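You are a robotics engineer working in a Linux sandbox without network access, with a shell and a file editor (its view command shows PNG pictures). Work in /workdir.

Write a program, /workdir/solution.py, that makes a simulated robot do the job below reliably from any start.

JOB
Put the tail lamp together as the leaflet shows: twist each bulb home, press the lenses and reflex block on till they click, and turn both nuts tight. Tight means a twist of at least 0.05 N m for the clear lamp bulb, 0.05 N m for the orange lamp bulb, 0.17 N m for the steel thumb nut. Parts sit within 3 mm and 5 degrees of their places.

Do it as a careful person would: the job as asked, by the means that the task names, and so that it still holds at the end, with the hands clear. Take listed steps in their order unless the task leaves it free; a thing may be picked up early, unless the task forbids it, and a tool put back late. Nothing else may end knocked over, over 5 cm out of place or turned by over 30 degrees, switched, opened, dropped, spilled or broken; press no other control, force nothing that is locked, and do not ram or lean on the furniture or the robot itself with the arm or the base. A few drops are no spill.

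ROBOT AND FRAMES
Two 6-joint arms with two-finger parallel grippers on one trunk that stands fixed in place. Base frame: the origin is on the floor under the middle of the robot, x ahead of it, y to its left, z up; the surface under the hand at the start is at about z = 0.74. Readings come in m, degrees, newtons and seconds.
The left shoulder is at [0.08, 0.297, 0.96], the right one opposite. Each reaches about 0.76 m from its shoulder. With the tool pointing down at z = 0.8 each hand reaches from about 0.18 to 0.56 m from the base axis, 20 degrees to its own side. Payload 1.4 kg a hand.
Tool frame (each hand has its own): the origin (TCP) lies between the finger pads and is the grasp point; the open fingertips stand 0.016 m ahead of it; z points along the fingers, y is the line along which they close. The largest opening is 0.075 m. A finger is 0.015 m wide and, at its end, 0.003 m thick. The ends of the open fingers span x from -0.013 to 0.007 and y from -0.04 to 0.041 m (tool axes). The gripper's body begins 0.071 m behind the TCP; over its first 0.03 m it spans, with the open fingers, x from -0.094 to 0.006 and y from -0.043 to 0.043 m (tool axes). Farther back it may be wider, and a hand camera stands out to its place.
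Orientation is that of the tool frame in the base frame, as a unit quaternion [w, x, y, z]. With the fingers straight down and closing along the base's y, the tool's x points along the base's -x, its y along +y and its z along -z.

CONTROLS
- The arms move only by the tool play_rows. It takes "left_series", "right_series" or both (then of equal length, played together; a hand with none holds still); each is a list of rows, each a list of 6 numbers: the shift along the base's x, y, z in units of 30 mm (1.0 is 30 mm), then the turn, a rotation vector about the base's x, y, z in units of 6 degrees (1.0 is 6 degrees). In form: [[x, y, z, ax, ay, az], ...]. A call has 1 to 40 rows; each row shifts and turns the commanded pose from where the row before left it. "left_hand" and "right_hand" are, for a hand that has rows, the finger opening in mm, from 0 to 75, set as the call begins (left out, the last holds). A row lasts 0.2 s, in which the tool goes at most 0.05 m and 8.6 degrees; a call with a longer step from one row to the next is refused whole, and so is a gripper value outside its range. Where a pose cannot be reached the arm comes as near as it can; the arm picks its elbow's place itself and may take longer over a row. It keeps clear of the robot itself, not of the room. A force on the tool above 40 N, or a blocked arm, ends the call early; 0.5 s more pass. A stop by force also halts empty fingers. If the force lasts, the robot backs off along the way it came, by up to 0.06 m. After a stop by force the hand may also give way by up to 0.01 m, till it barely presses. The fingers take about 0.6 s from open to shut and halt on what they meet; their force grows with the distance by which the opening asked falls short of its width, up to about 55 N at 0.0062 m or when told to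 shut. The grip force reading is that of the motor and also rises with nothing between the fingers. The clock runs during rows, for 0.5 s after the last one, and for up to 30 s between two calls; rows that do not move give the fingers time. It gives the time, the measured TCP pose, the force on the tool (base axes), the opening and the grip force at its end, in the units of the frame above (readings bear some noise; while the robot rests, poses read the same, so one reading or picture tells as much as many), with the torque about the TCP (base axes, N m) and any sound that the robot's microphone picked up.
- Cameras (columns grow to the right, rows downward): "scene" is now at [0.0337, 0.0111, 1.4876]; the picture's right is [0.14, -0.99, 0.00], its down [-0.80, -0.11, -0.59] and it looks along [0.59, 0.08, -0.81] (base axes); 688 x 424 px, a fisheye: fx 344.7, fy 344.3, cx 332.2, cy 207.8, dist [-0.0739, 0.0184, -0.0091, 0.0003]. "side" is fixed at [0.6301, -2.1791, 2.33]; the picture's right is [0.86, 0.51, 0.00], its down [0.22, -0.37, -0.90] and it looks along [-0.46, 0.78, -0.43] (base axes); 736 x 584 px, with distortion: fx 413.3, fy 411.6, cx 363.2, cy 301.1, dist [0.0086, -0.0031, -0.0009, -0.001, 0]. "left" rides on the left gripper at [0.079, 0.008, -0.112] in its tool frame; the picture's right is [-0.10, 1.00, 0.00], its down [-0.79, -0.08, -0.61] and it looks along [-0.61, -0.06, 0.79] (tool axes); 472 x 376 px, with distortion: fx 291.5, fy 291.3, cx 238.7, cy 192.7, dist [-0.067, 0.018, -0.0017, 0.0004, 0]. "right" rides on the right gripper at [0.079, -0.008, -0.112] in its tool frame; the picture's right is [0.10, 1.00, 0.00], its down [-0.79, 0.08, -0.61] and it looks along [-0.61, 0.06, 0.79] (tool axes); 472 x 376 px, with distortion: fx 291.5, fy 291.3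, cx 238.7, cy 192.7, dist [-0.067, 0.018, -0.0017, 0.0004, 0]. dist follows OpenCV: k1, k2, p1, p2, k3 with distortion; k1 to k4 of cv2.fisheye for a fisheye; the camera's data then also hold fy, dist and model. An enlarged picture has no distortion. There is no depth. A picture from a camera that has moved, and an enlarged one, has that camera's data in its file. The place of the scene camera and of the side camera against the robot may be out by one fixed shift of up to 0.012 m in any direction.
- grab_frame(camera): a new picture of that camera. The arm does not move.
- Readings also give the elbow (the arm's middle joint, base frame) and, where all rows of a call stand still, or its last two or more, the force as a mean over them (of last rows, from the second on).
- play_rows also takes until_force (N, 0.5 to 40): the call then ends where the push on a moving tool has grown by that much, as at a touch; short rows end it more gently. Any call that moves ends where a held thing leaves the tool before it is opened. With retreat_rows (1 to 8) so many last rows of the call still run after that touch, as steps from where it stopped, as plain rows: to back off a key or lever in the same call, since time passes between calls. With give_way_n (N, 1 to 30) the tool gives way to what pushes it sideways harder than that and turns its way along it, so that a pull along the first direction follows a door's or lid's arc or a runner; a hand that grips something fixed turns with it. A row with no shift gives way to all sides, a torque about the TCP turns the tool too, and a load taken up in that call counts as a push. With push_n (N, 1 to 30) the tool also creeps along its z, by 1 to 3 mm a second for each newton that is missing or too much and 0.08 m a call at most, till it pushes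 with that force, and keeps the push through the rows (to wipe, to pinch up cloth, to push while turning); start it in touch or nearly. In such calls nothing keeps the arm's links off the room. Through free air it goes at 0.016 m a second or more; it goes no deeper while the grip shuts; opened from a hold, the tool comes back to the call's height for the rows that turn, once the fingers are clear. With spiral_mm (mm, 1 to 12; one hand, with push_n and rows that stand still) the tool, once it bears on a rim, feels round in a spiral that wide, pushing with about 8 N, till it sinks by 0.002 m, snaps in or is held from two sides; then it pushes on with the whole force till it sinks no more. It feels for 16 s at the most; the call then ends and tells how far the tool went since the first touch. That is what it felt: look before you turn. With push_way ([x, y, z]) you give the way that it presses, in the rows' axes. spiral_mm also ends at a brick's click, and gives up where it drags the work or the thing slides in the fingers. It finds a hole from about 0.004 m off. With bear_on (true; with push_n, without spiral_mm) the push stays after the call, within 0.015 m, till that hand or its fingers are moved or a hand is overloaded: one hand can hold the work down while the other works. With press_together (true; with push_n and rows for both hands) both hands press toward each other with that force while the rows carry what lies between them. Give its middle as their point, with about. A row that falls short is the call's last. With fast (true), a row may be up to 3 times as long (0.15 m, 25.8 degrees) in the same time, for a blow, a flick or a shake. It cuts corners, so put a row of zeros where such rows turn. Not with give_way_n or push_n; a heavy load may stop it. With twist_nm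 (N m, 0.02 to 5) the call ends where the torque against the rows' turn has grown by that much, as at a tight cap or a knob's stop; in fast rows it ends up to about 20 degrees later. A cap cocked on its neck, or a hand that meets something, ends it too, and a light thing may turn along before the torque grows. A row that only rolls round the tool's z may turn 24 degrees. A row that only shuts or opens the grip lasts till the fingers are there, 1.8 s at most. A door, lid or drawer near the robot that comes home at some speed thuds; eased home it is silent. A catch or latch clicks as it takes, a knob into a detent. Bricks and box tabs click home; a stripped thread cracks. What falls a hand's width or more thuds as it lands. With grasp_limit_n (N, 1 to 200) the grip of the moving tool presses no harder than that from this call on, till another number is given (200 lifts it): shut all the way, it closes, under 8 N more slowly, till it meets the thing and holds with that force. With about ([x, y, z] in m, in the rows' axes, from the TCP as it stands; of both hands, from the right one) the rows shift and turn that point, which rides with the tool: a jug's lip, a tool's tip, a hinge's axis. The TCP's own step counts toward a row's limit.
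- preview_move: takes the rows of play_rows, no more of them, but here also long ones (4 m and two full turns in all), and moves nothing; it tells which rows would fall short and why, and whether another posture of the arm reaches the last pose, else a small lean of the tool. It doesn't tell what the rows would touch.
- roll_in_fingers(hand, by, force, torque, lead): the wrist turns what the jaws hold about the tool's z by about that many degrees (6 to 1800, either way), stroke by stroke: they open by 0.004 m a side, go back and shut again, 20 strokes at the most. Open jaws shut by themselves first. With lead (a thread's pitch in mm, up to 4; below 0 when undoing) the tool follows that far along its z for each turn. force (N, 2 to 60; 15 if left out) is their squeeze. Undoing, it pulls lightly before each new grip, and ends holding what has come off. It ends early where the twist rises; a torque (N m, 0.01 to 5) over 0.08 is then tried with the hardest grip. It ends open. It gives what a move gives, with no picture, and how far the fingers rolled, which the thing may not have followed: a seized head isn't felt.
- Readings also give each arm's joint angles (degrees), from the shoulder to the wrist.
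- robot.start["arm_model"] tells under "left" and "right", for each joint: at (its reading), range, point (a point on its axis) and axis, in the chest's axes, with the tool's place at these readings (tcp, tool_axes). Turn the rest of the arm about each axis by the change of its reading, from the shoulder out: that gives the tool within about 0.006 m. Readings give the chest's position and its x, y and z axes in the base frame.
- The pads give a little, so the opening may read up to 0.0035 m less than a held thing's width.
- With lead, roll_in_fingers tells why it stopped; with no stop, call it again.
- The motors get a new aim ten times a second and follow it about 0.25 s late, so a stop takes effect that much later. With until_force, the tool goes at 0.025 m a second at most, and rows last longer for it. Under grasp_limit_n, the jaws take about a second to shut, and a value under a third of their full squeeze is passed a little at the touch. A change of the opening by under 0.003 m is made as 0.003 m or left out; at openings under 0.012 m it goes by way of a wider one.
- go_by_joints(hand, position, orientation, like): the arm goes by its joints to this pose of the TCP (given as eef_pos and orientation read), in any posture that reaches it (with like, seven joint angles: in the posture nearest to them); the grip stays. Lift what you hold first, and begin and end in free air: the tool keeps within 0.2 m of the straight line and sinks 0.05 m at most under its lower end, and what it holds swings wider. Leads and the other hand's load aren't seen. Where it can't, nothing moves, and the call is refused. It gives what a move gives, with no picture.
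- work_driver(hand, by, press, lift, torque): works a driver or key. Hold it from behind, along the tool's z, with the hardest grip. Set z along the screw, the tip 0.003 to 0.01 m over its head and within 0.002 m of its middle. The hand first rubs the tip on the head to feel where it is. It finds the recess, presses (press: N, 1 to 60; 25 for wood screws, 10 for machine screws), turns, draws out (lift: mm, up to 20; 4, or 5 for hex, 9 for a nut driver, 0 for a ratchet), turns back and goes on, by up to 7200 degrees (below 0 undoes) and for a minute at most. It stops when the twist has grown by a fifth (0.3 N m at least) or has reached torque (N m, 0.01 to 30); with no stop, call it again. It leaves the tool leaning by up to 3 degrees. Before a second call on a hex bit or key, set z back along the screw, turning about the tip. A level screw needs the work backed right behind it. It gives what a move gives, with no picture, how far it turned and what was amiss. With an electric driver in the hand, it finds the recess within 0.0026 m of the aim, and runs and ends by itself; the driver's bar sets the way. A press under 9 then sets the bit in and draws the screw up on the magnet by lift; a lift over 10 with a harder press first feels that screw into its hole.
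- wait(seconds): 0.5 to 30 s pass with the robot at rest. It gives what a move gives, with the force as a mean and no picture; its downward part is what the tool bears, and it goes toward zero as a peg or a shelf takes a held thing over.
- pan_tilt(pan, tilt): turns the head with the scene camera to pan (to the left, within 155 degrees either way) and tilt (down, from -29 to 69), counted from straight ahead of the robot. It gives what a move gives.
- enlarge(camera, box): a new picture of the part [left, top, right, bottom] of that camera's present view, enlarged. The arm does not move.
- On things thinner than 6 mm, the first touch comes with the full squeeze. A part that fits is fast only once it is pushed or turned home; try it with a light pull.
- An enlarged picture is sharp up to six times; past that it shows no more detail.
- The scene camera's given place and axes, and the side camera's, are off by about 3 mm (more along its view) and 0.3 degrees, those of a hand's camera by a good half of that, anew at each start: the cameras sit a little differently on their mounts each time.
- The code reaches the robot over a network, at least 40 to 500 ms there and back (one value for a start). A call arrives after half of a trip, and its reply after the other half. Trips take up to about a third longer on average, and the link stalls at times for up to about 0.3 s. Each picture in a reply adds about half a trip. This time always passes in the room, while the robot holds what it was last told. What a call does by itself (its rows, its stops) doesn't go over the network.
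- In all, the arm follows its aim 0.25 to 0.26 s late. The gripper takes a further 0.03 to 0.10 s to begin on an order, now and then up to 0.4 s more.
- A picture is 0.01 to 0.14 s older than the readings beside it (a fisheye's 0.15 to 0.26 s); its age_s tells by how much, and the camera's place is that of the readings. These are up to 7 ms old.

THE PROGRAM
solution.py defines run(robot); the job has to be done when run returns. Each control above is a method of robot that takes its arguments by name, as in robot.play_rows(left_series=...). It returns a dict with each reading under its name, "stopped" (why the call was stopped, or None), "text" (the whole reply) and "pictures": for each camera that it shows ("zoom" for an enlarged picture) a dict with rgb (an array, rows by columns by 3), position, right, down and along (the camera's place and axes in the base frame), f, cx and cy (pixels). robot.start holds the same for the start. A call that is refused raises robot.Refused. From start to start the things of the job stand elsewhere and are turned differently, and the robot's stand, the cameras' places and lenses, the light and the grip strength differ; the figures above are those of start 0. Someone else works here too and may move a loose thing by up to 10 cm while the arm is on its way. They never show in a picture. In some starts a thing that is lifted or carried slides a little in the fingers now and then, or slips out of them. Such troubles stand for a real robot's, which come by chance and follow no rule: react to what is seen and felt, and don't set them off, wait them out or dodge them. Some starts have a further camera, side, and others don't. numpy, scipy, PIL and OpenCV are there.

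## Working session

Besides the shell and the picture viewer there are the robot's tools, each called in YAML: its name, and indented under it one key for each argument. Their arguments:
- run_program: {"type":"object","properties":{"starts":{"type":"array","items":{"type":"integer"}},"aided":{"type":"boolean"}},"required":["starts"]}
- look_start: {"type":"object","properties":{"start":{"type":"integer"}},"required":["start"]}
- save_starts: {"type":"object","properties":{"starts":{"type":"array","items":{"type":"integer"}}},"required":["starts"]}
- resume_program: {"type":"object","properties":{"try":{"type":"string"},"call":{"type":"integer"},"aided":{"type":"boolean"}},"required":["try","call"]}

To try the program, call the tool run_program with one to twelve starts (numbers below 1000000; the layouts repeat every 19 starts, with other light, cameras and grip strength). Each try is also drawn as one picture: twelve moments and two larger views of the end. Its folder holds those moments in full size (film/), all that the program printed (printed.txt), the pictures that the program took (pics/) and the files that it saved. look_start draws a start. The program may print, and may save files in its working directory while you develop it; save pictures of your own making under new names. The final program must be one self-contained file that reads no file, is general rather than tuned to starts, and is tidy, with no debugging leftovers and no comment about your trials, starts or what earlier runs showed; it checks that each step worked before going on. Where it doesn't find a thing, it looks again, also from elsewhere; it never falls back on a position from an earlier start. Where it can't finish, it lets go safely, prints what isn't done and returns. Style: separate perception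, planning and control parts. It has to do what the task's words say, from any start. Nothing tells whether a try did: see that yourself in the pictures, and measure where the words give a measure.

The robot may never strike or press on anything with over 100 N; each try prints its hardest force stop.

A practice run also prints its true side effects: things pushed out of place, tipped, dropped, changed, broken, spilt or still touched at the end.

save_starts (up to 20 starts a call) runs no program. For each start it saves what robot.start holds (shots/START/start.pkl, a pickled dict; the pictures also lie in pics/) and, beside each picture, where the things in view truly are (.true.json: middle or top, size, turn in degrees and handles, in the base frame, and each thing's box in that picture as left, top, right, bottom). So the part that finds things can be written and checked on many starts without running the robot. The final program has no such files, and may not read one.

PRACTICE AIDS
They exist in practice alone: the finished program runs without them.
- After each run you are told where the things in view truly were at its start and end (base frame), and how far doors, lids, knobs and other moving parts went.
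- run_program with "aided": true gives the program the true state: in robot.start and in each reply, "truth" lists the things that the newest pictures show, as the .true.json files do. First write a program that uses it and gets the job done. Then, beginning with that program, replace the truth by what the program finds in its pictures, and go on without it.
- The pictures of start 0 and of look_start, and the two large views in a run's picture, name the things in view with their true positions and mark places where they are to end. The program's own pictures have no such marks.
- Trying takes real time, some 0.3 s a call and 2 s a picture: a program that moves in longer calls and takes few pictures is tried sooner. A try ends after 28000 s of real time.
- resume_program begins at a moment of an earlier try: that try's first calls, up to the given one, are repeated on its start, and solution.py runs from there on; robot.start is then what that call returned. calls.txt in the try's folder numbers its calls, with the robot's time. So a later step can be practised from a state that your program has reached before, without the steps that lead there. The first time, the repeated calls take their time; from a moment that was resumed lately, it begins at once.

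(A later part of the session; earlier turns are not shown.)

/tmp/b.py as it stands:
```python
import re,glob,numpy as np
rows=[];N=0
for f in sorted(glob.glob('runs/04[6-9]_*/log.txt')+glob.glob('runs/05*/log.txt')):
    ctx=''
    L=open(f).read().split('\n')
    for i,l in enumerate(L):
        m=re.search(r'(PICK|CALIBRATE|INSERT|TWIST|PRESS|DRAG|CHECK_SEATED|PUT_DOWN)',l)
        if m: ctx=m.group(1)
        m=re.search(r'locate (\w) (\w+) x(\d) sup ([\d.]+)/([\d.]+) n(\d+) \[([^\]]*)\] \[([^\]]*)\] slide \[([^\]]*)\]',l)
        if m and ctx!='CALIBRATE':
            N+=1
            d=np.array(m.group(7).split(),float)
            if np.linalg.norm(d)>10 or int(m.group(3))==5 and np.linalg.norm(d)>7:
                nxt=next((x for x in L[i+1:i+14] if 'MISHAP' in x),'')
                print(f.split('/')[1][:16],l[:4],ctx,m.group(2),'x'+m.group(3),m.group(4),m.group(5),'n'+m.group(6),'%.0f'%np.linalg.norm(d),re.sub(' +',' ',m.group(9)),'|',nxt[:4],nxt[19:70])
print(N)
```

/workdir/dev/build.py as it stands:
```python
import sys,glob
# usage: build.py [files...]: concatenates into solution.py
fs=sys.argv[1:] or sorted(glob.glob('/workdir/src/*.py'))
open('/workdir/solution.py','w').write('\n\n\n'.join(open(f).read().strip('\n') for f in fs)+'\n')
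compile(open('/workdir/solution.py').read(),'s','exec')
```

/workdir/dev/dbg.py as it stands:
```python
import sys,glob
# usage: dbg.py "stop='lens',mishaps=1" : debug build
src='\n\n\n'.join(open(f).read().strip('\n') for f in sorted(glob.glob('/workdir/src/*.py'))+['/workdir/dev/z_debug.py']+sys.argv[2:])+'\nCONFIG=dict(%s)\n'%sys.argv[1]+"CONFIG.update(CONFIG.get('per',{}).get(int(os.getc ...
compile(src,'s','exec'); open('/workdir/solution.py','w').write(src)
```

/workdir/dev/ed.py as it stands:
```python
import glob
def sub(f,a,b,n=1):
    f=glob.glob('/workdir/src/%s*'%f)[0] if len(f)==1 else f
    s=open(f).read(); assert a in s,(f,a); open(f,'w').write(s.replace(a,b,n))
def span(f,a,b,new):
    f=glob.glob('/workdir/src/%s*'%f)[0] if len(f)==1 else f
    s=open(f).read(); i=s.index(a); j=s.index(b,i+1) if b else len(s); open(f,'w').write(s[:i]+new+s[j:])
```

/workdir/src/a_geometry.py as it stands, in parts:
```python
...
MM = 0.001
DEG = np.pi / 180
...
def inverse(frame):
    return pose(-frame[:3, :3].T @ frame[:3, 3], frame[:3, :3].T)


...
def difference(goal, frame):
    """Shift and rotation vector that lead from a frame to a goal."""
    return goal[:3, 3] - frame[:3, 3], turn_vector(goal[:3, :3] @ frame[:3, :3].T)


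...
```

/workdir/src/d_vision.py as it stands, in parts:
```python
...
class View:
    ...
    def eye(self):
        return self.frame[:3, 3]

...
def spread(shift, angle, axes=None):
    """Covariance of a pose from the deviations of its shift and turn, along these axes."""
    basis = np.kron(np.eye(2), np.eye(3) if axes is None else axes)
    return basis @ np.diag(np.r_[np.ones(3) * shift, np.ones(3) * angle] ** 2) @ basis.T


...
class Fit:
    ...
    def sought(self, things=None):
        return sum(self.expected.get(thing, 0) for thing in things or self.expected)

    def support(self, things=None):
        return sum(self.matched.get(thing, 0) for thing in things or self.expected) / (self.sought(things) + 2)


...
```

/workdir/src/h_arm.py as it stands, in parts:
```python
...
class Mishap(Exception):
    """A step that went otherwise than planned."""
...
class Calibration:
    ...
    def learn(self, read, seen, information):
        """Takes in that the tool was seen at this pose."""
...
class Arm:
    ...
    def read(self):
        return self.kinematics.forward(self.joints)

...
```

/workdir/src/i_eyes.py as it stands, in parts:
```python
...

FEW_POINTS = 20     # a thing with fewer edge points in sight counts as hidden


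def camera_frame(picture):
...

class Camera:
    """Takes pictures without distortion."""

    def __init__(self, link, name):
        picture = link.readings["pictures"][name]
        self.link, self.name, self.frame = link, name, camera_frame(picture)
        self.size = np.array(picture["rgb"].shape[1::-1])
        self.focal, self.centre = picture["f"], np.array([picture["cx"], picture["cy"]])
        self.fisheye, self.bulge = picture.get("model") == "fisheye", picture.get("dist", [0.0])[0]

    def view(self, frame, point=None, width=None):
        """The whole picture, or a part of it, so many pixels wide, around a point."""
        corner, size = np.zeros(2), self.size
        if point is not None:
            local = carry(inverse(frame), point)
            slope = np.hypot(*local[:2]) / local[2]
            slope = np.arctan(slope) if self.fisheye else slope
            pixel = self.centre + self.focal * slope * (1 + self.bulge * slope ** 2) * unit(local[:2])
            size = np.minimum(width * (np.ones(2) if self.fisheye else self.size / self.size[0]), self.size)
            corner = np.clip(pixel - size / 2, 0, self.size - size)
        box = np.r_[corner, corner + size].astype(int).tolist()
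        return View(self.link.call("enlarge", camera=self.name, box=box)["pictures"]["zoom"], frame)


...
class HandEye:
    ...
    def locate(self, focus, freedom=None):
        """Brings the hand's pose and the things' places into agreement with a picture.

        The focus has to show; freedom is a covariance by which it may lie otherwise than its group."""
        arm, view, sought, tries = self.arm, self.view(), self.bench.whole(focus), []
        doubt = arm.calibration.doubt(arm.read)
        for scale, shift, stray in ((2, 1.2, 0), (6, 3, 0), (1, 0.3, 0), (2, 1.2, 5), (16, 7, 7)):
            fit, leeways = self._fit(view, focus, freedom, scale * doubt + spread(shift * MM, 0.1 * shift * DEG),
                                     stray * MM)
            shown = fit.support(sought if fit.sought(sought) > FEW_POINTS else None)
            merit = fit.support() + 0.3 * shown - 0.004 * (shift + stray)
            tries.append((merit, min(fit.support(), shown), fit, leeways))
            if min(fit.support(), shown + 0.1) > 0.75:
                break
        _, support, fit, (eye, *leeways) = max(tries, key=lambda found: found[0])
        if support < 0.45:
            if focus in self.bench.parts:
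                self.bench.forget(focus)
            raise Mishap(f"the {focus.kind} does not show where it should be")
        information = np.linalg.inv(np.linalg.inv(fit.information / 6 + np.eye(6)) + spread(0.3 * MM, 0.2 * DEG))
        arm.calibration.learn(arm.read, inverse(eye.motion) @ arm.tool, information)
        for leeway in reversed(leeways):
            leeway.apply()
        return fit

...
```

```bash
cd /workdir && sed -i "s/if np.linalg.norm(d)>10 or int(m.group(3))==5 and np.linalg.norm(d)>7:/if ctx in('PICK','DRAG') and m.group(2)!='plate' and (np.linalg.norm(d)>6 or int(m.group(3))==5 and float(m.group(5))<0.7):/" /tmp/b.py && python /tmp/b.py | tail -70; grep -n "questioned" src/*.py; grep -n "def confirm" -A22 src/e_survey.py; grep -n "def parts" -B1 -A4 src/f_bench.py;  grep -n "def forget" -A12 src/f_bench.py
```

```text
046_start163  135 PICK reflector x1 0.91 0.88 n195 7 -0.2 0.5 0. 0.1 |  
046_start165  106 PICK reflector x1 0.88 0.89 n196 6 -0.2 -0.6 0. 0.9 |  
046_start166   99 PICK reflector x5 0.51 0.16 n185 0  1. -0.5 0. -0.6 |   99  the reflector does not show where it should be
046_start167  145 PICK reflector x1 0.90 0.85 n191 7 -0.2 -0.7 0. 0.5 |  
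046_start168   33 PICK lens x5 0.86 0.37 n132 0 -9.8 7.3 0. 11.  |   33  the lens does not show where it should be
046_start169 1086 PICK nut x5 0.68 0.68 n67 1 -0.6 -0.6 0. -1.4 |  
046_start170  179 PICK bulb x5 0.92 0.68 n101 1  0.5 1.3 0. -6.8 |  
046_start181  255 PICK reflector x5 0.00 0.00 n0 0 0. 0. 0. 0. |  255  the reflector does not show where it should be
046_start181  275 PICK reflector x5 0.00 0.00 n0 0 0. 0. 0. 0. |  275  the reflector does not show where it should be
046_start181  293 PICK reflector x5 0.00 0.00 n0 0 0. 0. 0. 0. |  293  the reflector does not show where it should be
046_start181  311 PICK reflector x5 0.00 0.00 n0 0 0. 0. 0. 0. |  311  the reflector does not show where it should be
046_start181  331 PICK reflector x5 0.00 0.00 n0 0 0. 0. 0. 0. |  331  the reflector does not show where it should be
046_start181  351 PICK reflector x5 0.00 0.00 n0 0 0. 0. 0. 0. |  351  the reflector does not show where it should be
046_start181  371 PICK reflector x5 0.00 0.00 n0 0 0. 0. 0. 0. |  371  the reflector does not show where it should be
046_start181  389 PICK reflector x5 0.00 0.00 n0 0 0. 0. 0. 0. |  389  the reflector does not show where it should be
046_start181  407 PICK reflector x5 0.00 0.00 n0 0 0. 0. 0. 0. |  407  the reflector does not show where it should be
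046_start181  429 PICK reflector x5 0.00 0.00 n0 0 0. 0. 0. 0. |  429  the reflector does not show where it should be
046_start181  447 PICK reflector x5 0.00 0.00 n0 0 0. 0. 0. 0. |  447  the reflector does not show where it should be
046_start181  465 PICK reflector x5 0.00 0.00 n0 0 0. 0. 0. 0. |  465  the reflector does not show where it should be
046_start181  483 PICK reflector x5 0.00 0.00 n0 0 0. 0. 0. 0. |  483  the reflector does not show where it should be
046_start181  503 PICK reflector x5 0.00 0.00 n0 0 0. 0. 0. 0. |  503  the reflector does not show where it should be
047_start171 1079 PICK nut x5 0.78 0.78 n55 14  5.9 1.1 0. -7.5 | 1083  the fingers missed the nut
047_start171 1081 PICK nut x2 0.89 0.89 n75 13 -0.6 -0. 0. -0.  | 1083  the fingers missed the nut
047_start172  298 PICK bulb x5 0.83 0.59 n73 2  3.4 1.1 0. -5.3 |  298  the bulb may have been moved
047_start172  305 PICK bulb x5 0.83 0.50 n104 1  6.8 5.4 0. -8.5 |  
047_start173   34 PICK reflector x1 0.87 0.87 n196 8 -0.3 -0.2 0. 0.4 |  
047_start188   81 PICK reflector x5 0.56 0.18 n199 0  0.3 -0.6 0. -0.1 |   81  the reflector does not show where it should be
047_start200  620 PICK lens x1 0.89 0.91 n116 9  0.3 -0.6 0. -1.1 |  
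047_start200  689 PICK lens x2 0.92 0.92 n130 12  0.5 -0.5 0. 1.8 |  692  something is in the right hand's way
047_start219   54 PICK reflector x5 0.60 0.01 n184 0 -0.1 0.2 0. -0.  |   54  the reflector does not show where it should be
047_start219  663 PICK lens x1 0.91 0.94 n119 7  1.2 -0.7 0. -0.9 |  
048_start222   67 PICK reflector x5 0.53 0.12 n183 0 2. 2.6 0. 0.  |   67  the reflector does not show where it should be
048_start223  682 PICK block x5 0.16 0.08 n100 0 -3.7 0.6 0. 16.1 |  682  the block does not show where it should be
048_start224  218 PICK bulb x1 0.88 0.88 n72 7 0.1 0.1 0. 3.4 |  
048_start227  103 PICK reflector x5 0.46 0.15 n200 0 -2.1 -2.1 0. 0.1 |  103  the reflector does not show where it should be
048_start229  108 PICK reflector x5 0.62 0.30 n163 0  24.3 2.5 0. -15.8 |  108  the reflector does not show where it should be
048_start230   34 PICK reflector x1 0.85 0.85 n205 7 -0.1 -0.4 0. 0.2 |  
049_start238  391 PICK bulb x1 0.95 0.95 n74 7 -0.7 -0.4 0. -2.1 |  
049_start238  636 PICK lens x1 0.95 0.98 n112 7  0.9 -0.7 0. -1.  |  
049_start238  709 PICK lens x1 0.77 0.77 n133 7 -0.1 -1.8 0. 1.6 |  714  something is in the right hand's way
049_start238  711 PICK lens x1 0.97 0.97 n143 6  1.3 0.2 0. -3.  |  714  something is in the right hand's way
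049_start238  731 PICK lens x2 0.85 0.85 n108 13  0.5 -0.6 0. 0.3 |  740  something is in the right hand's way
049_start257  646 PICK lens x1 0.93 0.95 n119 6 -0.2 -0.3 0. -0.9 |  
049_start257  803 PICK block x5 0.26 0.16 n99 0 -0.5 7.6 0. -2.7 |  803  the block does not show where it should be
050_start249   34 PICK reflector x1 0.86 0.84 n204 7 -0.3 -0.1 0. 0.1 |  
050_start276  673 PICK lens x1 0.96 0.96 n131 8  1.8 -0.9 0. 2.7 |  683  the fingers do not get to the lens
050_start276  675 PICK lens x1 0.76 0.76 n132 8 -0.1 -2. 0. 1.9 |  683  the fingers do not get to the lens
056_start300020  661 PICK lens x1 0.91 0.96 n129 7  1.1 -0.7 0. -1.  |  
056_start300020  776 PICK lens x5 0.72 0.73 n109 18  2.8 -2.6 0. -4.  |  788  the fingers do not get to the lens
056_start300020  778 PICK lens x2 0.93 0.93 n139 15  0.6 -0.5 0. 1.9 |  788  the fingers do not get to the lens
056_start600001  119 PICK reflector x5 0.61 0.26 n191 0  2.4 -5.3 0. 0.  |  119  the reflector does not show where it should be
056_start600002  868 PICK nut x5 0.01 0.01 n72 0 -0.7 -0.7 0. -0.8 |  868  the nut does not show where it should be
056_start600002  890 PICK nut x5 0.01 0.01 n70 0 0.9 0.6 0. 0.8 |  890  the nut does not show where it should be
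056_start600002  912 PICK nut x5 0.09 0.09 n47 0 -11.3 -5.3 0. -12.7 |  912  the nut does not show where it should be
056_start600004  148 PICK reflector x5 0.80 0.16 n192 0 -2.2 4.7 0. 1.1 |  148  the reflector does not show where it should be
056_start600005  604 PICK lens x5 0.75 0.75 n105 28 -1.8 7.7 0. 0.1 |  618  the fingers missed the lens
056_start600005  606 PICK lens x5 0.73 0.74 n154 11  0.3 -0.6 0. 0.3 |  618  the fingers missed the lens
056_start600005  612 PICK lens x5 0.74 0.74 n154 12  0.4 -0. 0. 0.  |  618  the fingers missed the lens
056_start600005  614 PICK lens x2 0.78 0.78 n156 7  0.2 0.2 0. -0.  |  618  the fingers missed the lens
056_start600005  635 PICK lens x1 0.87 0.87 n146 9 -0.8 0. 0. 0.4 |  
056_start600008  110 PICK reflector x5 0.55 0.05 n188 0  5.5 0.4 0. -1.3 |  110  the reflector does not show where it should be
24937
src/b_shapes.py:186:    questioned: bool = False    # whether it has been looked for again because it showed badly
src/i_eyes.py:203:        if focus and not focus.questioned and fit.sought(whole) > FEW_POINTS and fit.support(whole) < 0.65:
src/i_eyes.py:204:            focus.questioned = True
src/i_eyes.py:207:            if not part.questioned and fit.sought([part]) > 1.5 * FEW_POINTS and fit.support([part]) < 0.2:
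src/i_eyes.py:208:                part.questioned = True
229:    def confirm(self, group):
230-        """Fits a group of things closely, and tells how sure it is that they are there."""
231-        first = group[0]
232-        ray = np.r_[unit(first.middle - self.chart.eye), 0, 0, 0]
233-        nearer = Leeway(group, first.middle, np.outer(ray, ray) * (10 * MM) ** 2)
234-        doubt = max(first.doubt, 2 * MM)
235-        slide = sliding(group, doubt, 2 * doubt / first.shape.radius)
236-        screens = [thing for thing in [CHEST, *self.known] if thing not in group]
237-        fit = align(self.chart, group, screens, [slide, nearer])
238-        if fit.support() > SURE:
239-            slide.apply()
240-        plainly_there = len(group) > 1 or (first in self.known and fit.support() > 0.85)
241-        return fit.support() * (1 if plainly_there else min(self.colour_share(first) / 0.45, 1))
242-
243-    def colour_share(self, thing):
244-        """How much of a thing has the right colour and is neither behind nor over another known thing."""
245-        others = [other for other in self.known if other is not thing and (other.kind, thing.kind) != ("rack", "bulb")]
246-        shares = []
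247-        for name, points in self._colour_spots(thing).items():
248-            u, v = np.clip(np.round(self.chart.project(points)[0]).astype(int), 0, self.chart.size - 1).T
249-            free, below = self.area[v, u], points * [1, 1, 0] + EZ * (TABLE + 2 * MM)
250-            for other in others:
251-                free &= ~(other.hides(self.chart.eye, points, 0) | other.hides(thing.middle + EZ, below, 0))
98-    @property
99:    def parts(self):
100-        """The parts that are still to be fitted."""
101-        return [thing for thing in self.loose if thing.kind != "rack"]
102-
103-    @property
131:    def forget(self, thing):
132-        self.unseat(thing)
133-        self.things.remove(thing)
134-        self.hazards.append(thing.middle)
135-
136-
137-class Terrain:
138-    """How high things stand on each square millimetre, drawn with several margins around them."""
139-
140-    LOW, SIZE = np.array([-0.45, -1.0]), np.array([1550, 2000])
141-    MARGINS = (0, 2, 4, 7, 11)
142-
143-    def __init__(self, bench, without=()):
```

```bash
cd /workdir && sed -n 325,384p src/g_plan.py; cat runs/05*_start291/printed.txt; ls -d runs/05*291
```

```text
                drags.append(Drag(costs[best] + crowding[best] + 150 * pull @ unit(way), thing, arm,
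                                  inverse(thing.frame) @ tools[best], spots[best], pull))
    return min((drag for drag in drags if np.isfinite(drag.cost)), key=lambda drag: drag.cost, default=None)


def plan_leave(bench, arm, places):
    """How best to leave the held part at one of some places: the part's pose there and the opening, or None."""
    terrain, options = Terrain(bench, [arm.held]), []
    frames = (np.reshape(places, (-1, 1, 4, 4)) @ spins(arm.held.kind)).reshape(-1, 4, 4)
    tools = frames @ inverse(arm.grip)
    reach = (reach_cost(arm, tools, -2.5 * DEG) + 8 * np.abs(tools[:, 2, 1]) + BLIND_COST * terrain.blindness(tools)
             + 5 * np.linalg.norm(tools[:, :3, 3] - arm.tool[:3, 3], axis=1))
    best = np.argsort(reach)[:min(np.isfinite(reach).sum(), 150)]
    if not len(best):
        return None
    tools[:, 2, 3] += 2 * MM
    reach[best] += STRADDLE_COST * terrain.straddling(tools[best], arm.opening, arm.mirror)
    for gap, price in GAPS + SNUG_GAPS:
        opening = min(arm.opening + gap, WIDEST)
        there, above = (terrain.crowding(pose(EZ * lift) @ tools[best], opening, arm.mirror) for lift in (0, 6 * MM))
        costs = reach[best] + price + np.minimum(there, above + 20 + gap / MM)
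        options.append((costs.min(), frames[best[costs.argmin()]], opening))
    cost, frame, opening = min(options, key=lambda option: option[0])
    return (frame, opening) if np.isfinite(cost) else None


def plan_path(bench, arm, goal, opening):
    """Poses that lead the hand up, over everything and down to a goal, no higher and no more bowed than need be."""
    terrain, start = Terrain(bench, [arm.held]), arm.tool
    skin, clearance = laden_skin(arm, opening), 6 * MM + (DROOP * arm.held.shape.radius if arm.held else 0)
    for bow, height in itertools.product((0, 0.05, 0.1), min(start[2, 3], goal[2, 3]) + np.arange(0, 0.2, 0.012)):
        first, last = (arm.nearest_joints(shifted(end, EZ * max(height - end[2, 3], 0))) for end in (start, goal))
        rows = int(np.linalg.norm((last - first) / (np.array([4, 4, 6, 8, 8, 8]) * DEG))) + 1
        tools = np.array([arm.forward(joints) for joints in np.linspace(first, last, 4 * rows + 1)])
        tools[:, 0, 3] -= bow * np.sqrt(1 - np.linspace(-1, 1, len(tools)) ** 2)
        points = skin @ tools[:, :3, :3].transpose(0, 2, 1) + tools[:, None, :3, 3]
        free = (terrain.headroom(points, -1).min() > clearance and points[..., 2].min() > TABLE + 20 * MM
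                and not depth_in_chest(points - CHEST_MARGIN).any())
        if free and (not bow or arm.solve(tools)[1].min() > 0):
            return [*straight(start, tools[0], 15 * MM), *tools[::4], *straight(tools[-1], goal, 12 * MM)]
    return None


@dataclass
class Stroke:
    """A clockwise turn of the hand about an upright axis, from one bearing to a lower one."""
    cost: float
    arm: "Arm"
    opening: float
    lean: float
    start: float
    end: float


def twisting_tool(thing, bearing, lean):
    if thing.kind == "bulb":
        return leaning(thing.position + EZ * GLASS_MIDDLE * MM, bearing, lean, PAD)
    return fingertips_at(thing.position + EZ * 3 * MM, bearing, lean)


Mishap: the lens slipped out of the fingers.
Mishap: no part for the STOP lens is in sight and in reach.
Mishap: no part for the STOP lens is in sight and in reach.
Mishap: no part for the STOP lens is in sight and in reach.
Mishap: no part for the STOP lens is in sight and in reach.
Mishap: no part for the STOP lens is in sight and in reach.
Mishap: no part for the STOP lens is in sight and in reach.
Mishap: no part for the STOP lens is in sight and in reach.
Mishap: no part for the STOP lens is in sight and in reach.
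Mishap: no part for the STOP lens is in sight and in reach.
Mishap: no part for the STOP lens is in sight and in reach.
Mishap: no part for the STOP lens is in sight and in reach.
Mishap: no part for the STOP lens is in sight and in reach.
Mishap: no part for the STOP lens is in sight and in reach.
Mishap: no part for the STOP lens is in sight and in reach.
Mishap: no part for the STOP lens is in sight and in reach.
Mishap: no part for the STOP lens is in sight and in reach.
Mishap: no part for the STOP lens is in sight and in reach.
Mishap: no part for the STOP lens is in sight and in reach.
Mishap: no part for the STOP lens is in sight and in reach.
Mishap: no part for the STOP lens is in sight and in reach.
Mishap: no part for the STOP lens is in sight and in reach.
Mishap: no part for the STOP lens is in sight and in reach.
Mishap: no part for the STOP lens is in sight and in reach.
Mishap: no part for the STOP lens is in sight and in reach.
Mishap: no part for the STOP lens is in sight and in reach.
Mishap: no part for the STOP lens is in sight and in reach.
Mishap: no part for the STOP lens is in sight and in reach.
Mishap: no part for the STOP lens is in sight and in reach.
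Mishap: no part for the STOP lens is in sight and in reach.
Mishap: no part for the STOP lens is in sight and in reach.
Not done: STOP lens, reflex block, lamp rim, left nut, right nut.
runs/052_start291
runs/053_start291
runs/055_start291
```

```bash
cd /workdir && cat > /tmp/e.py <<'EOF'
exec(open('/workdir/dev/ed.py').read())
sub('i','''        information = np.linalg.inv(np.linalg.inv(fit.information / 6 + np.eye(6)) + spread(0.3 * MM, 0.2 * DEG))
        arm.calibration.learn(arm.read, inverse(eye.motion) @ arm.tool, information)
''','''        seen = inverse(eye.motion) @ arm.tool
        if focus in self.bench.parts and np.linalg.norm(difference(seen, arm.tool)[0]) > UNLIKELY_MISS:
            question(focus)
        information = np.linalg.inv(np.linalg.inv(fit.information / 6 + np.eye(6)) + spread(0.3 * MM, 0.2 * DEG))
        arm.calibration.learn(arm.read, seen, information)
''')
sub('i','''        if focus and not focus.questioned and fit.sought(whole) > FEW_POINTS and fit.support(whole) < 0.65:
            focus.questioned = True
            raise Mishap(f"the {focus.kind} may have been moved")
''','''        if focus and fit.sought(whole) > FEW_POINTS and fit.support(whole) < 0.65:
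            question(focus)
''')
sub('i','''FEW_POINTS = 20     # a thing with fewer edge points in sight counts as hidden
''','''FEW_POINTS = 20             # a thing with fewer edge points in sight counts as hidden
UNLIKELY_MISS = 11 * MM     # a calibrated hand is seldom as far from where it is taken to be
''')
sub('i','''class Camera:
''','''def question(thing):
    """Has a thing looked for again, unless that has been done before."""
    if not thing.questioned:
        thing.questioned = True
        raise Mishap(f"the {thing.kind} may have been moved")


class Camera:
''')
EOF
python /tmp/e.py && python dev/dbg.py "mishaps=14,real=14000" && diff -r old/src_056 src | head -60
```

```text
diff -r old/src_056/i_eyes.py src/i_eyes.py
5c5,6
< FEW_POINTS = 20     # a thing with fewer edge points in sight counts as hidden
---
> FEW_POINTS = 20             # a thing with fewer edge points in sight counts as hidden
> UNLIKELY_MISS = 11 * MM     # a calibrated hand is seldom as far from where it is taken to be
23a25,31
> def question(thing):
>     """Has a thing looked for again, unless that has been done before."""
>     if not thing.questioned:
>         thing.questioned = True
>         raise Mishap(f"the {thing.kind} may have been moved")
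> 
> 
192a201,203
>         seen = inverse(eye.motion) @ arm.tool
>         if focus in self.bench.parts and np.linalg.norm(difference(seen, arm.tool)[0]) > UNLIKELY_MISS:
>             question(focus)
194c205
<         arm.calibration.learn(arm.read, inverse(eye.motion) @ arm.tool, information)
---
>         arm.calibration.learn(arm.read, seen, information)
203,205c214,215
<         if focus and not focus.questioned and fit.sought(whole) > FEW_POINTS and fit.support(whole) < 0.65:
<             focus.questioned = True
<             raise Mishap(f"the {focus.kind} may have been moved")
---
>         if focus and fit.sought(whole) > FEW_POINTS and fit.support(whole) < 0.65:
>             question(focus)
```

run_program:
  starts: [600005,171,200,238]
  aided: true

```text
start 600005: the program ran to its end; ended at 1733 s after 1161 calls; force stops 0; side effects: none; picture: runs/057_start600005/film.png
truly, at the start (base frame, m): lamp back plate middle [0.536, 0.027, 0.758], turned -93.0 degrees; lamp reflector middle [0.389, 0.268, 0.751], turned 94.0 degrees; lamp reflector middle [0.539, 0.358, 0.751], turned -110.0 degrees; lamp reflector middle [0.407, 0.446, 0.751], turned 51.0 degrees; lamp reflector middle [0.631, 0.369, 0.751], turned -127.0 degrees; lamp rim middle [0.656, 0.047, 0.746], turned -93.0 degrees; clear lamp bulb middle [0.443, -0.043, 0.751], turned 88.0 degrees; orange lamp bulb middle [0.48, 0.077, 0.751], turned -12.0 degrees; clear lamp bulb middle [0.358, -0.163, 0.751], turned -137.0 degrees; clear lamp bulb middle [0.584, 0.27, 0.751], turned -86.0 degrees; red lens middle [0.522, -0.318, 0.769], turned 42.0 degrees; orange lens middle [0.447, -0.216, 0.769], turned 152.0 degrees; clear lens middle [0.417, -0.305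, 0.769], turned -9.0 degrees; red lens middle [0.667, -0.356, 0.769], turned 104.0 degrees; red reflex block middle [0.556, -0.214, 0.753], turned 139.0 degrees; steel thumb nut middle [0.473, 0.459, 0.748], turned 40.0 degrees
truly, at the end (base frame, m): lamp back plate middle [0.529, 0.031, 0.758], turned -92.0 degrees; lamp reflector middle [0.531, 0.08, 0.769], turned 52.0 degrees; lamp reflector middle [0.527, 0.015, 0.769], turned -163.0 degrees; lamp reflector middle [0.533, 0.143, 0.769], turned 8.0 degrees; lamp reflector middle [0.525, -0.049, 0.769], turned -180.0 degrees; lamp rim middle [0.529, 0.032, 0.758], turned -92.0 degrees; clear lamp bulb middle [0.525, -0.049, 0.782], turned -143.0 degrees; orange lamp bulb middle [0.53, 0.079, 0.782], turned 115.0 degrees; clear lamp bulb middle [0.528, 0.015, 0.782], turned 124.0 degrees; red lens middle [0.525, -0.049, 0.781], turned 88.0 degrees; orange lens middle [0.53, 0.079, 0.781], turned 88.0 degrees; clear lens middle [0.528, 0.015, 0.781], turned -3.0 degrees; red lens middle [0.533, 0.143, 0.781], turned -3.0 degrees; red reflex block middle [0.523, -0.096, 0.765], turned -92.0 degrees; steel thumb nut middle [0.522, -0.137, 0.772], turned -43.0 degrees; steel thumb nut middle [0.535, 0.199, 0.772], turned -168.0 degrees

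start 171: the program ran to its end; ended at 1856 s after 1300 calls; force stops 0; side effects: none; picture: runs/057_start171/film.png
truly, at the start (base frame, m): lamp back plate middle [0.54, 0.065, 0.758], turned -90.0 degrees; lamp reflector middle [0.374, 0.388, 0.751], turned -94.0 degrees; lamp reflector middle [0.382, 0.281, 0.751], turned 2.0 degrees; lamp reflector middle [0.58, 0.351, 0.751], turned 130.0 degrees; lamp reflector middle [0.343, 0.119, 0.751], turned -39.0 degrees; lamp rim middle [0.659, 0.056, 0.746], turned -82.0 degrees; clear lamp bulb middle [0.439, -0.174, 0.751], turned -147.0 degrees; orange lamp bulb middle [0.38, 0.033, 0.751], turned -90.0 degrees; clear lamp bulb middle [0.689, 0.289, 0.751], turned 56.0 degrees; clear lamp bulb middle [0.452, 0.425, 0.751], turned 146.0 degrees; red lens middle [0.418, -0.258, 0.769], turned 64.0 degrees; orange lens middle [0.538, -0.288, 0.769], turned 67.0 degrees; clear lens middle [0.522, -0.168, 0.769], turned 79.0 degrees; red lens middle [0.648, -0.198, 0.769], turned -168.0 degrees; red reflex block middle [0.389, -0.07, 0.753], turned -144.0 degrees; steel thumb nut middle [0.512, 0.292, 0.748], turned -28.0 degrees
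truly, at the end (base frame, m): lamp back plate middle [0.538, 0.067, 0.758], turned -91.0 degrees; lamp reflector middle [0.538, 0.051, 0.769], turned -143.0 degrees; lamp reflector middle [0.539, 0.179, 0.769], turned -9.0 degrees; lamp reflector middle [0.537, -0.013, 0.769], turned 69.0 degrees; lamp reflector middle [0.538, 0.115, 0.769], turned -40.0 degrees; lamp rim middle [0.538, 0.067, 0.758], turned -91.0 degrees; orange lamp bulb middle [0.538, 0.115, 0.782], turned 148.0 degrees; clear lamp bulb middle [0.537, -0.013, 0.782], turned 175.0 degrees; clear lamp bulb middle [0.538, 0.051, 0.782], turned 158.0 degrees; red lens middle [0.537, -0.013, 0.781], turned 179.0 degrees; orange lens middle [0.538, 0.115, 0.781], turned 89.0 degrees; clear lens middle [0.538, 0.051, 0.781], turned 89.0 degrees; red lens middle [0.539, 0.179, 0.781], turned 179.0 degrees; red reflex block middle [0.537, -0.06, 0.765], turned -91.0 degrees; steel thumb nut middle [0.539, 0.235, 0.772], turned -81.0 degrees; steel thumb nut middle [0.536, -0.101, 0.772], turned 74.0 degrees

start 200: the program ran to its end; ended at 2726 s after 1494 calls; force stops 0; side effects: none; picture: runs/057_start200/film.png
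truly, at the start (base frame, m): lamp back plate middle [0.58, -0.018, 0.758], turned -46.0 degrees; lamp reflector middle [0.351, 0.163, 0.751], turned 50.0 degrees; lamp reflector middle [0.186, 0.153, 0.751], turned 134.0 degrees; lamp reflector middle [0.295, 0.253, 0.751], turned -20.0 degrees; lamp reflector middle [0.351, -0.039, 0.751], turned 31.0 degrees; lamp rim middle [0.618, 0.085, 0.746], turned -45.0 degrees; clear lamp bulb middle [0.562, -0.29, 0.75], turned -75.0 degrees; orange lamp bulb middle [0.291, 0.086, 0.751], turned -146.0 degrees; clear lamp bulb middle [0.413, -0.074, 0.751], turned 127.0 degrees; clear lamp bulb middle [0.305, 0.018, 0.751], turned 163.0 degrees; red lens middle [0.791, -0.149, 0.769], turned 13.0 degrees; orange lens middle [0.631, -0.239, 0.769], turned 152.0 degrees; clear lens middle [0.538, -0.184, 0.769], turned 152.0 degrees; red lens middle [0.743, -0.278, 0.769], turned -120.0 degrees; red reflex block middle [0.72, -0.383, 0.753], turned 46.0 degrees; steel thumb nut middle [0.433, 0.263, 0.748], turned -34.0 degrees
truly, at the end (base frame, m): lamp back plate middle [0.422, 0.137, 0.758], turned -50.0 degrees; lamp reflector middle [0.391, 0.174, 0.769], turned 48.0 degrees; lamp reflector middle [0.473, 0.075, 0.769], turned -16.0 degrees; lamp reflector middle [0.35, 0.223, 0.769], turned -32.0 degrees; lamp reflector middle [0.432, 0.125, 0.769], turned 48.0 degrees; lamp rim middle [0.422, 0.137, 0.758], turned -50.0 degrees; clear lamp bulb middle [0.35, 0.223, 0.782], turned -149.0 degrees; orange lamp bulb middle [0.391, 0.174, 0.782], turned 155.0 degrees; clear lamp bulb middle [0.432, 0.125, 0.782], turned -131.0 degrees; clear lamp bulb middle [0.473, 0.076, 0.782], turned 159.0 degrees; red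 lens middle [0.473, 0.076, 0.781], turned 39.0 degrees; orange lens middle [0.391, 0.174, 0.781], turned -140.0 degrees; clear lens middle [0.432, 0.125, 0.781], turned -140.0 degrees; red lens middle [0.35, 0.223, 0.781], turned -51.0 degrees; red reflex block middle [0.503, 0.04, 0.765], turned 129.0 degrees; steel thumb nut middle [0.314, 0.266, 0.772], turned 50.0 degrees
Mishap: the lens may have been moved.
Mishap: something is in the right hand's way.

start 238: the program ran to its end; ended at 2953 s after 1620 calls; force stops 0; side effects: none; picture: runs/057_start238/film.png
truly, at the start (base frame, m): lamp back plate middle [0.58, -0.018, 0.758], turned -46.0 degrees; lamp reflector middle [0.351, 0.162, 0.751], turned 50.0 degrees; lamp reflector middle [0.186, 0.153, 0.751], turned 133.0 degrees; lamp reflector middle [0.295, 0.253, 0.751], turned -20.0 degrees; lamp reflector middle [0.351, -0.04, 0.751], turned 31.0 degrees; lamp rim middle [0.618, 0.085, 0.746], turned -46.0 degrees; clear lamp bulb middle [0.561, -0.29, 0.75], turned -75.0 degrees; orange lamp bulb middle [0.291, 0.086, 0.751], turned -146.0 degrees; clear lamp bulb middle [0.413, -0.074, 0.751], turned 127.0 degrees; clear lamp bulb middle [0.305, 0.018, 0.751], turned 163.0 degrees; red lens middle [0.791, -0.149, 0.769], turned 13.0 degrees; orange lens middle [0.63, -0.239, 0.769], turned 152.0 degrees; clear lens middle [0.538, -0.185, 0.769], turned 152.0 degrees; red lens middle [0.743, -0.278, 0.769], turned -120.0 degrees; red reflex block middle [0.72, -0.383, 0.753], turned 46.0 degrees; steel thumb nut middle [0.434, 0.263, 0.748], turned -34.0 degrees
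truly, at the end (base frame, m): lamp back plate middle [0.422, 0.133, 0.758], turned -63.0 degrees; lamp reflector middle [0.371, 0.233, 0.769], turned 45.0 degrees; lamp reflector middle [0.4, 0.176, 0.769], turned -14.0 degrees; lamp reflector middle [0.429, 0.119, 0.769], turned 42.0 degrees; lamp rim middle [0.422, 0.133, 0.758], turned -63.0 degrees; clear lamp bulb middle [0.371, 0.233, 0.782], turned 5.0 degrees; orange lamp bulb middle [0.4, 0.176, 0.782], turned 152.0 degrees; clear lamp bulb middle [0.458, 0.062, 0.782], turned -143.0 degrees; clear lamp bulb middle [0.429, 0.119, 0.782], turned 166.0 degrees; red lens middle [0.371, 0.233, 0.781], turned 26.0 degrees; orange lens middle [0.4, 0.176, 0.781], turned -154.0 degrees; clear lens middle [0.429, 0.119, 0.781], turned -154.0 degrees; red lens middle [0.458, 0.062, 0.781], turned 27.0 degrees; red reflex block middle [0.479, 0.02, 0.765], turned -64.0 degrees; steel thumb nut middle [0.498, -0.017, 0.772], turned 121.0 degrees; steel thumb nut middle [0.346, 0.283, 0.772], turned 79.0 degrees
Mishap: the plate slipped out of the fingers.
Mishap: the left hand has no free way.
Mishap: no part for the right nut is in sight and in reach.
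Mishap: no part for the right nut is in sight and in reach.
```

```bash
cd /workdir; dev/brief 057; for s in 238 200; do echo == $s; grep -nE "MISHAP|FORGET|TWIST|DRAG|PICK.*(nut|plate|rim)" runs/057_start$s/log.txt | cut -c1-170; done
```

```text
== 057_start171 447 Rlen 10>10t F:len END 1300 t=1856 undone 0 real 2374 cpu 113
== 057_start200 662 Rlen 65>65t **666 the lens may have been moved** |673 Rlen 65>65t **682 something is in the right hand's way** END 1494 t=2726 undone 0 real 2971 cpu 239
== 057_start238 69 Rpla 35>35t(79 stopped in row 5 (right hand): the held) **79 the plate slipped out of the fingers** |727 Llen 10>10 m. m.s.!p F:nut |1340 drag **1340 the left hand has no free way** **1353 no part for the right nut is in sight and in reach** **1366 no part for the right nut is in sight and in reach** F:nut END 1620 t=2952 undone 0 real 3490 cpu 276
== 057_start600005 END 1161 t=1733 undone 0 real 2140 cpu 126
== 238
31:  69   152   PICK right grey plate [576.3 -10.3 758.5] lean 35 > 35 [420.7 145.3] cost 4.3 q [27.4 58.7 68.1 18.2  1.1 -1.4]
40:  79   175   MISHAP the plate slipped out of the fingers
43:  86   186   PICK right grey plate [581.7  -8.2 758.5] lean 35 > 35 [420.7 145.3] cost 4.7 q [ 24.   63.6  57.2  29.5  19.4 -30. ]
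178: 287   511   TWIST left TURN bulb lean 10 32..-76
214: 340   621   TWIST left TAIL bulb lean 15 24..-84
255: 400   742   TWIST left BACK bulb lean 10 28..-80
303: 472   883   TWIST left STOP bulb lean 10 40..-68
526: 793  1422    FORGET grey nut [428.4 270.5 748. ]
577: 868  1579   PICK left grey rim [613.9  92.8 745.8] lean 0 > 0 [400. 380.] cost 9.5 q [ -8.4  57.1  71.4  51.9   0.  -52.9]
587: 889  1625   PICK left grey rim [394.1 382.9 745.8] lean -15 > -15 lamp rim cost 5.8 q [ 45.9  30.5 127.9  35.1  -6.7 -27.3]
620: 937  1698   PICK left grey nut [507.9 357.9 748. ] lean 0 > 0 left nut cost 5.0 q [ 3.  58.4 68.2 53.7 -0.  38.9]
646: 975  1759   TWIST left left nut lean 40 -16..-96
795:1340  2344   DRAG left
796:1340  2344   MISHAP the left hand has no free way
799:1353  2395   MISHAP no part for the right nut is in sight and in reach
802:1366  2428   MISHAP no part for the right nut is in sight and in reach
803:1366  2428   FORGET grey nut [670.4 262.2 750.3]
805:1404  2508   PICK left grey nut [427.6 269.6 748. ] lean -15 > -15 right nut cost 5.8 q [  0.6  54.9  79.5  58.9  -7.3 -28.2]
834:1444  2576   TWIST right right nut lean 25 108..-40
== 200
33:  81   159   PICK right grey plate [583.1 -16.8 758.5] lean 35 > 35 [427.2 138.4] cost 4.3 q [27.2 58.9 67.8 18.3  1.2 -1.5]
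156: 264   463   TWIST left TURN bulb lean 10 32..-76
188: 310   567   TWIST left BACK bulb lean 10 28..-80
228: 365   677   TWIST left TAIL bulb lean 15 24..-84
279: 444   823   TWIST left STOP bulb lean 10 40..-68
435: 666  1273   MISHAP the lens may have been moved
445: 682  1322   MISHAP something is in the right hand's way
545: 836  1611   PICK left grey rim [621.   86.  745.8] lean 10 > 10 [600. 140.] cost 10.4 q [-11.6  50.7  81.9  41.9   8.1 -55.6]
554: 855  1649   PICK right grey rim [599.2 139.3 745.8] lean 40 > 40 lamp rim cost 6.9 q [28.1 71.9 51.2 19.5 -8.2 10.9]
584: 895  1711   PICK left grey nut [436.6 264.1 748. ] lean -10 > -10 left nut cost 5.0 q [-5.8 53.6 80.3 56.3 -0.2 -0.1]
606: 925  1755   TWIST left left nut lean 35 -36..-96
781:1278  2301   PICK left grey nut [515.3 352.  748. ] lean 25 > 25 right nut cost 5.4 q [  6.6  39.9 105.   10.6  -0.8   1.8]
811:1318  2351   TWIST left right nut lean 35 28..-92
```

```bash
cd /workdir && python dev/build.py && cp -r src old/src_058 && cp solution.py old/solution_058.py && wc solution.py && awk 'length>120' solution.py | wc -l && grep -nE "open\(|pickle|truth|imwrite|np\.load|np\.save|import os|sleep|start [0-9]|layout|trial" solution.py; sed -n 1,40p solution.py; python -c "import solution"; ls runs | sed 's/.*start//' | sort -n | uniq | awk '$1>=290' | tr '\n' ' '
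```

```text
  2637  15596 131811 solution.py
0
import contextlib
import functools
import itertools
from dataclasses import dataclass, replace

import cv2
import numpy as np
from scipy import ndimage
from scipy.spatial import ConvexHull
from scipy.spatial.transform import Rotation

# =============================================================================
# Geometry: poses are 4 x 4 matrices, lengths are in metres, angles in radians
# =============================================================================

MM = 0.001
DEG = np.pi / 180
EX, EY, EZ = np.eye(3)
SIDES = ("left", "right")
TABLE = 0.74
DOWN = np.diag([-1.0, 1.0, -1.0])       # the tool with its fingers straight down


def unit(vector):
    return np.asarray(vector, float) / max(np.linalg.norm(vector), 1e-12)


def turn(vector):
    """Rotation matrix of a rotation vector."""
    return cv2.Rodrigues(np.asarray(vector, float))[0]


def turn_vector(matrix):
    return Rotation.from_matrix(matrix).as_rotvec()


def pose(position=(0, 0, 0), rotation=None):
    result = np.eye(4)
    result[:3, 3] = position
    if rotation is not None:
290 291 292 293 294 295 100007 200004 300020 400016 500003 600001 600002 600003 600004 600005 600006 600007 600008 600009 600010 600012 
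```

```bash
cd /workdir && cat dev/build.py; grep -n "^# [A-Z]" solution.py | grep -B0 -A0 -E "Geometry|Perception|Planning|Control|The job|Model|Shapes|parts" ; head -5 old/solution_051.py
```

```text
import sys,glob
# usage: build.py [files...]: concatenates into solution.py
fs=sys.argv[1:] or sorted(glob.glob('/workdir/src/*.py'))
open('/workdir/solution.py','w').write('\n\n\n'.join(open(f).read().strip('\n') for f in fs)+'\n')
compile(open('/workdir/solution.py').read(),'s','exec')
13:# Geometry: poses are 4 x 4 matrices, lengths are in metres, angles in radians
161:# Shapes: edges for the cameras, convex solids for hiding and for collisions.
162:# Shapes are drawn in millimetres and kept in metres.
--
536:# Perception: pictures, and laying the shapes' edges onto them
754:# Perception: finding things on the table
--
1010:# Planning: what is where, and what goes where
1228:# Planning: grasps, the way of a part to its seat, and the arm's paths
--
1645:# Control: the arms
1895:# Control: looking
2155:# Control: what one hand does, guided by its camera
--
2449:# The job
2453:# For parts that are twisted: the opening between strokes, the stroke wanted, and the most that they may need.
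import contextlib
import functools
import itertools
from dataclasses import dataclass, replace
```

```bash
cd /workdir && python - <<'EOF'
p='src/a_geometry.py'; s=open(p).read()
doc='''"""Puts the tail lamp together: reflectors, bulbs, lenses and reflex block, rim and thumb nuts.

Perception finds the parts by laying their shapes' edges onto the pictures; the same fits tell where the
soft arms truly are. Planning chooses the arm, the grasp and the path for each part. Control carries the
moves out and checks each by sight, feel or sound; after a mishap the table is looked over anew.
"""
'''
if not s.startswith('"""'): open(p,'w').write(doc+s)
EOF
python dev/build.py && rm -rf old/src_058 && cp -r src old/src_058 && cp solution.py old/solution_058.py && python -c "import solution" && head -9 solution.py && md5sum solution.py; grep -n "steps" -A10 src/f_bench.py | sed -n 1,40p
```

```text
"""Puts the tail lamp together: reflectors, bulbs, lenses and reflex block, rim and thumb nuts.

Perception finds the parts by laying their shapes' edges onto the pictures; the same fits tell where the
soft arms truly are. Planning chooses the arm, the grasp and the path for each part. Control carries the
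moves out and checks each by sight, feel or sound; after a mishap the table is looked over anew.
"""
import contextlib
import functools
import itertools
d269a4f341b94ed32c9bbbc360fab4f2  solution.py
43:def lamp_steps():
44:    """The leaflet's steps in their order; the seats of one step may be filled in any order."""
45-    def seats(kind, places):
46-        return [Seat(f"{name} {kind}", kind, colour, x * MM, LEVELS[kind]) for name, x, colour in places]
47-
48-    def bays(*colours):
49-        return [place for place in zip(("STOP", "TURN", "BACK", "TAIL"), BAYS, colours) if place[2]]
50-
51-    return [seats("reflector", bays(*["grey"] * 4)),
52-            seats("bulb", bays(None, "orange", None, None)),
53-            seats("bulb", bays("clear", None, "clear", "clear")),
54-            seats("lens", bays(None, "orange", "clear", None)),     # inner ones first, for the fingers' sake
--
73:        self.steps = lamp_steps()
74-
75-    @property
76-    def seats(self):
77:        return [seat for step in self.steps for seat in step]
78-
79-    def first(self, kind):
80-        return next((thing for thing in self.things if thing.kind == kind), None)
81-
82-    @property
83-    def plate(self):
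84-        return self.first("plate")
85-
86-    @property
87-    def fitted(self):
```

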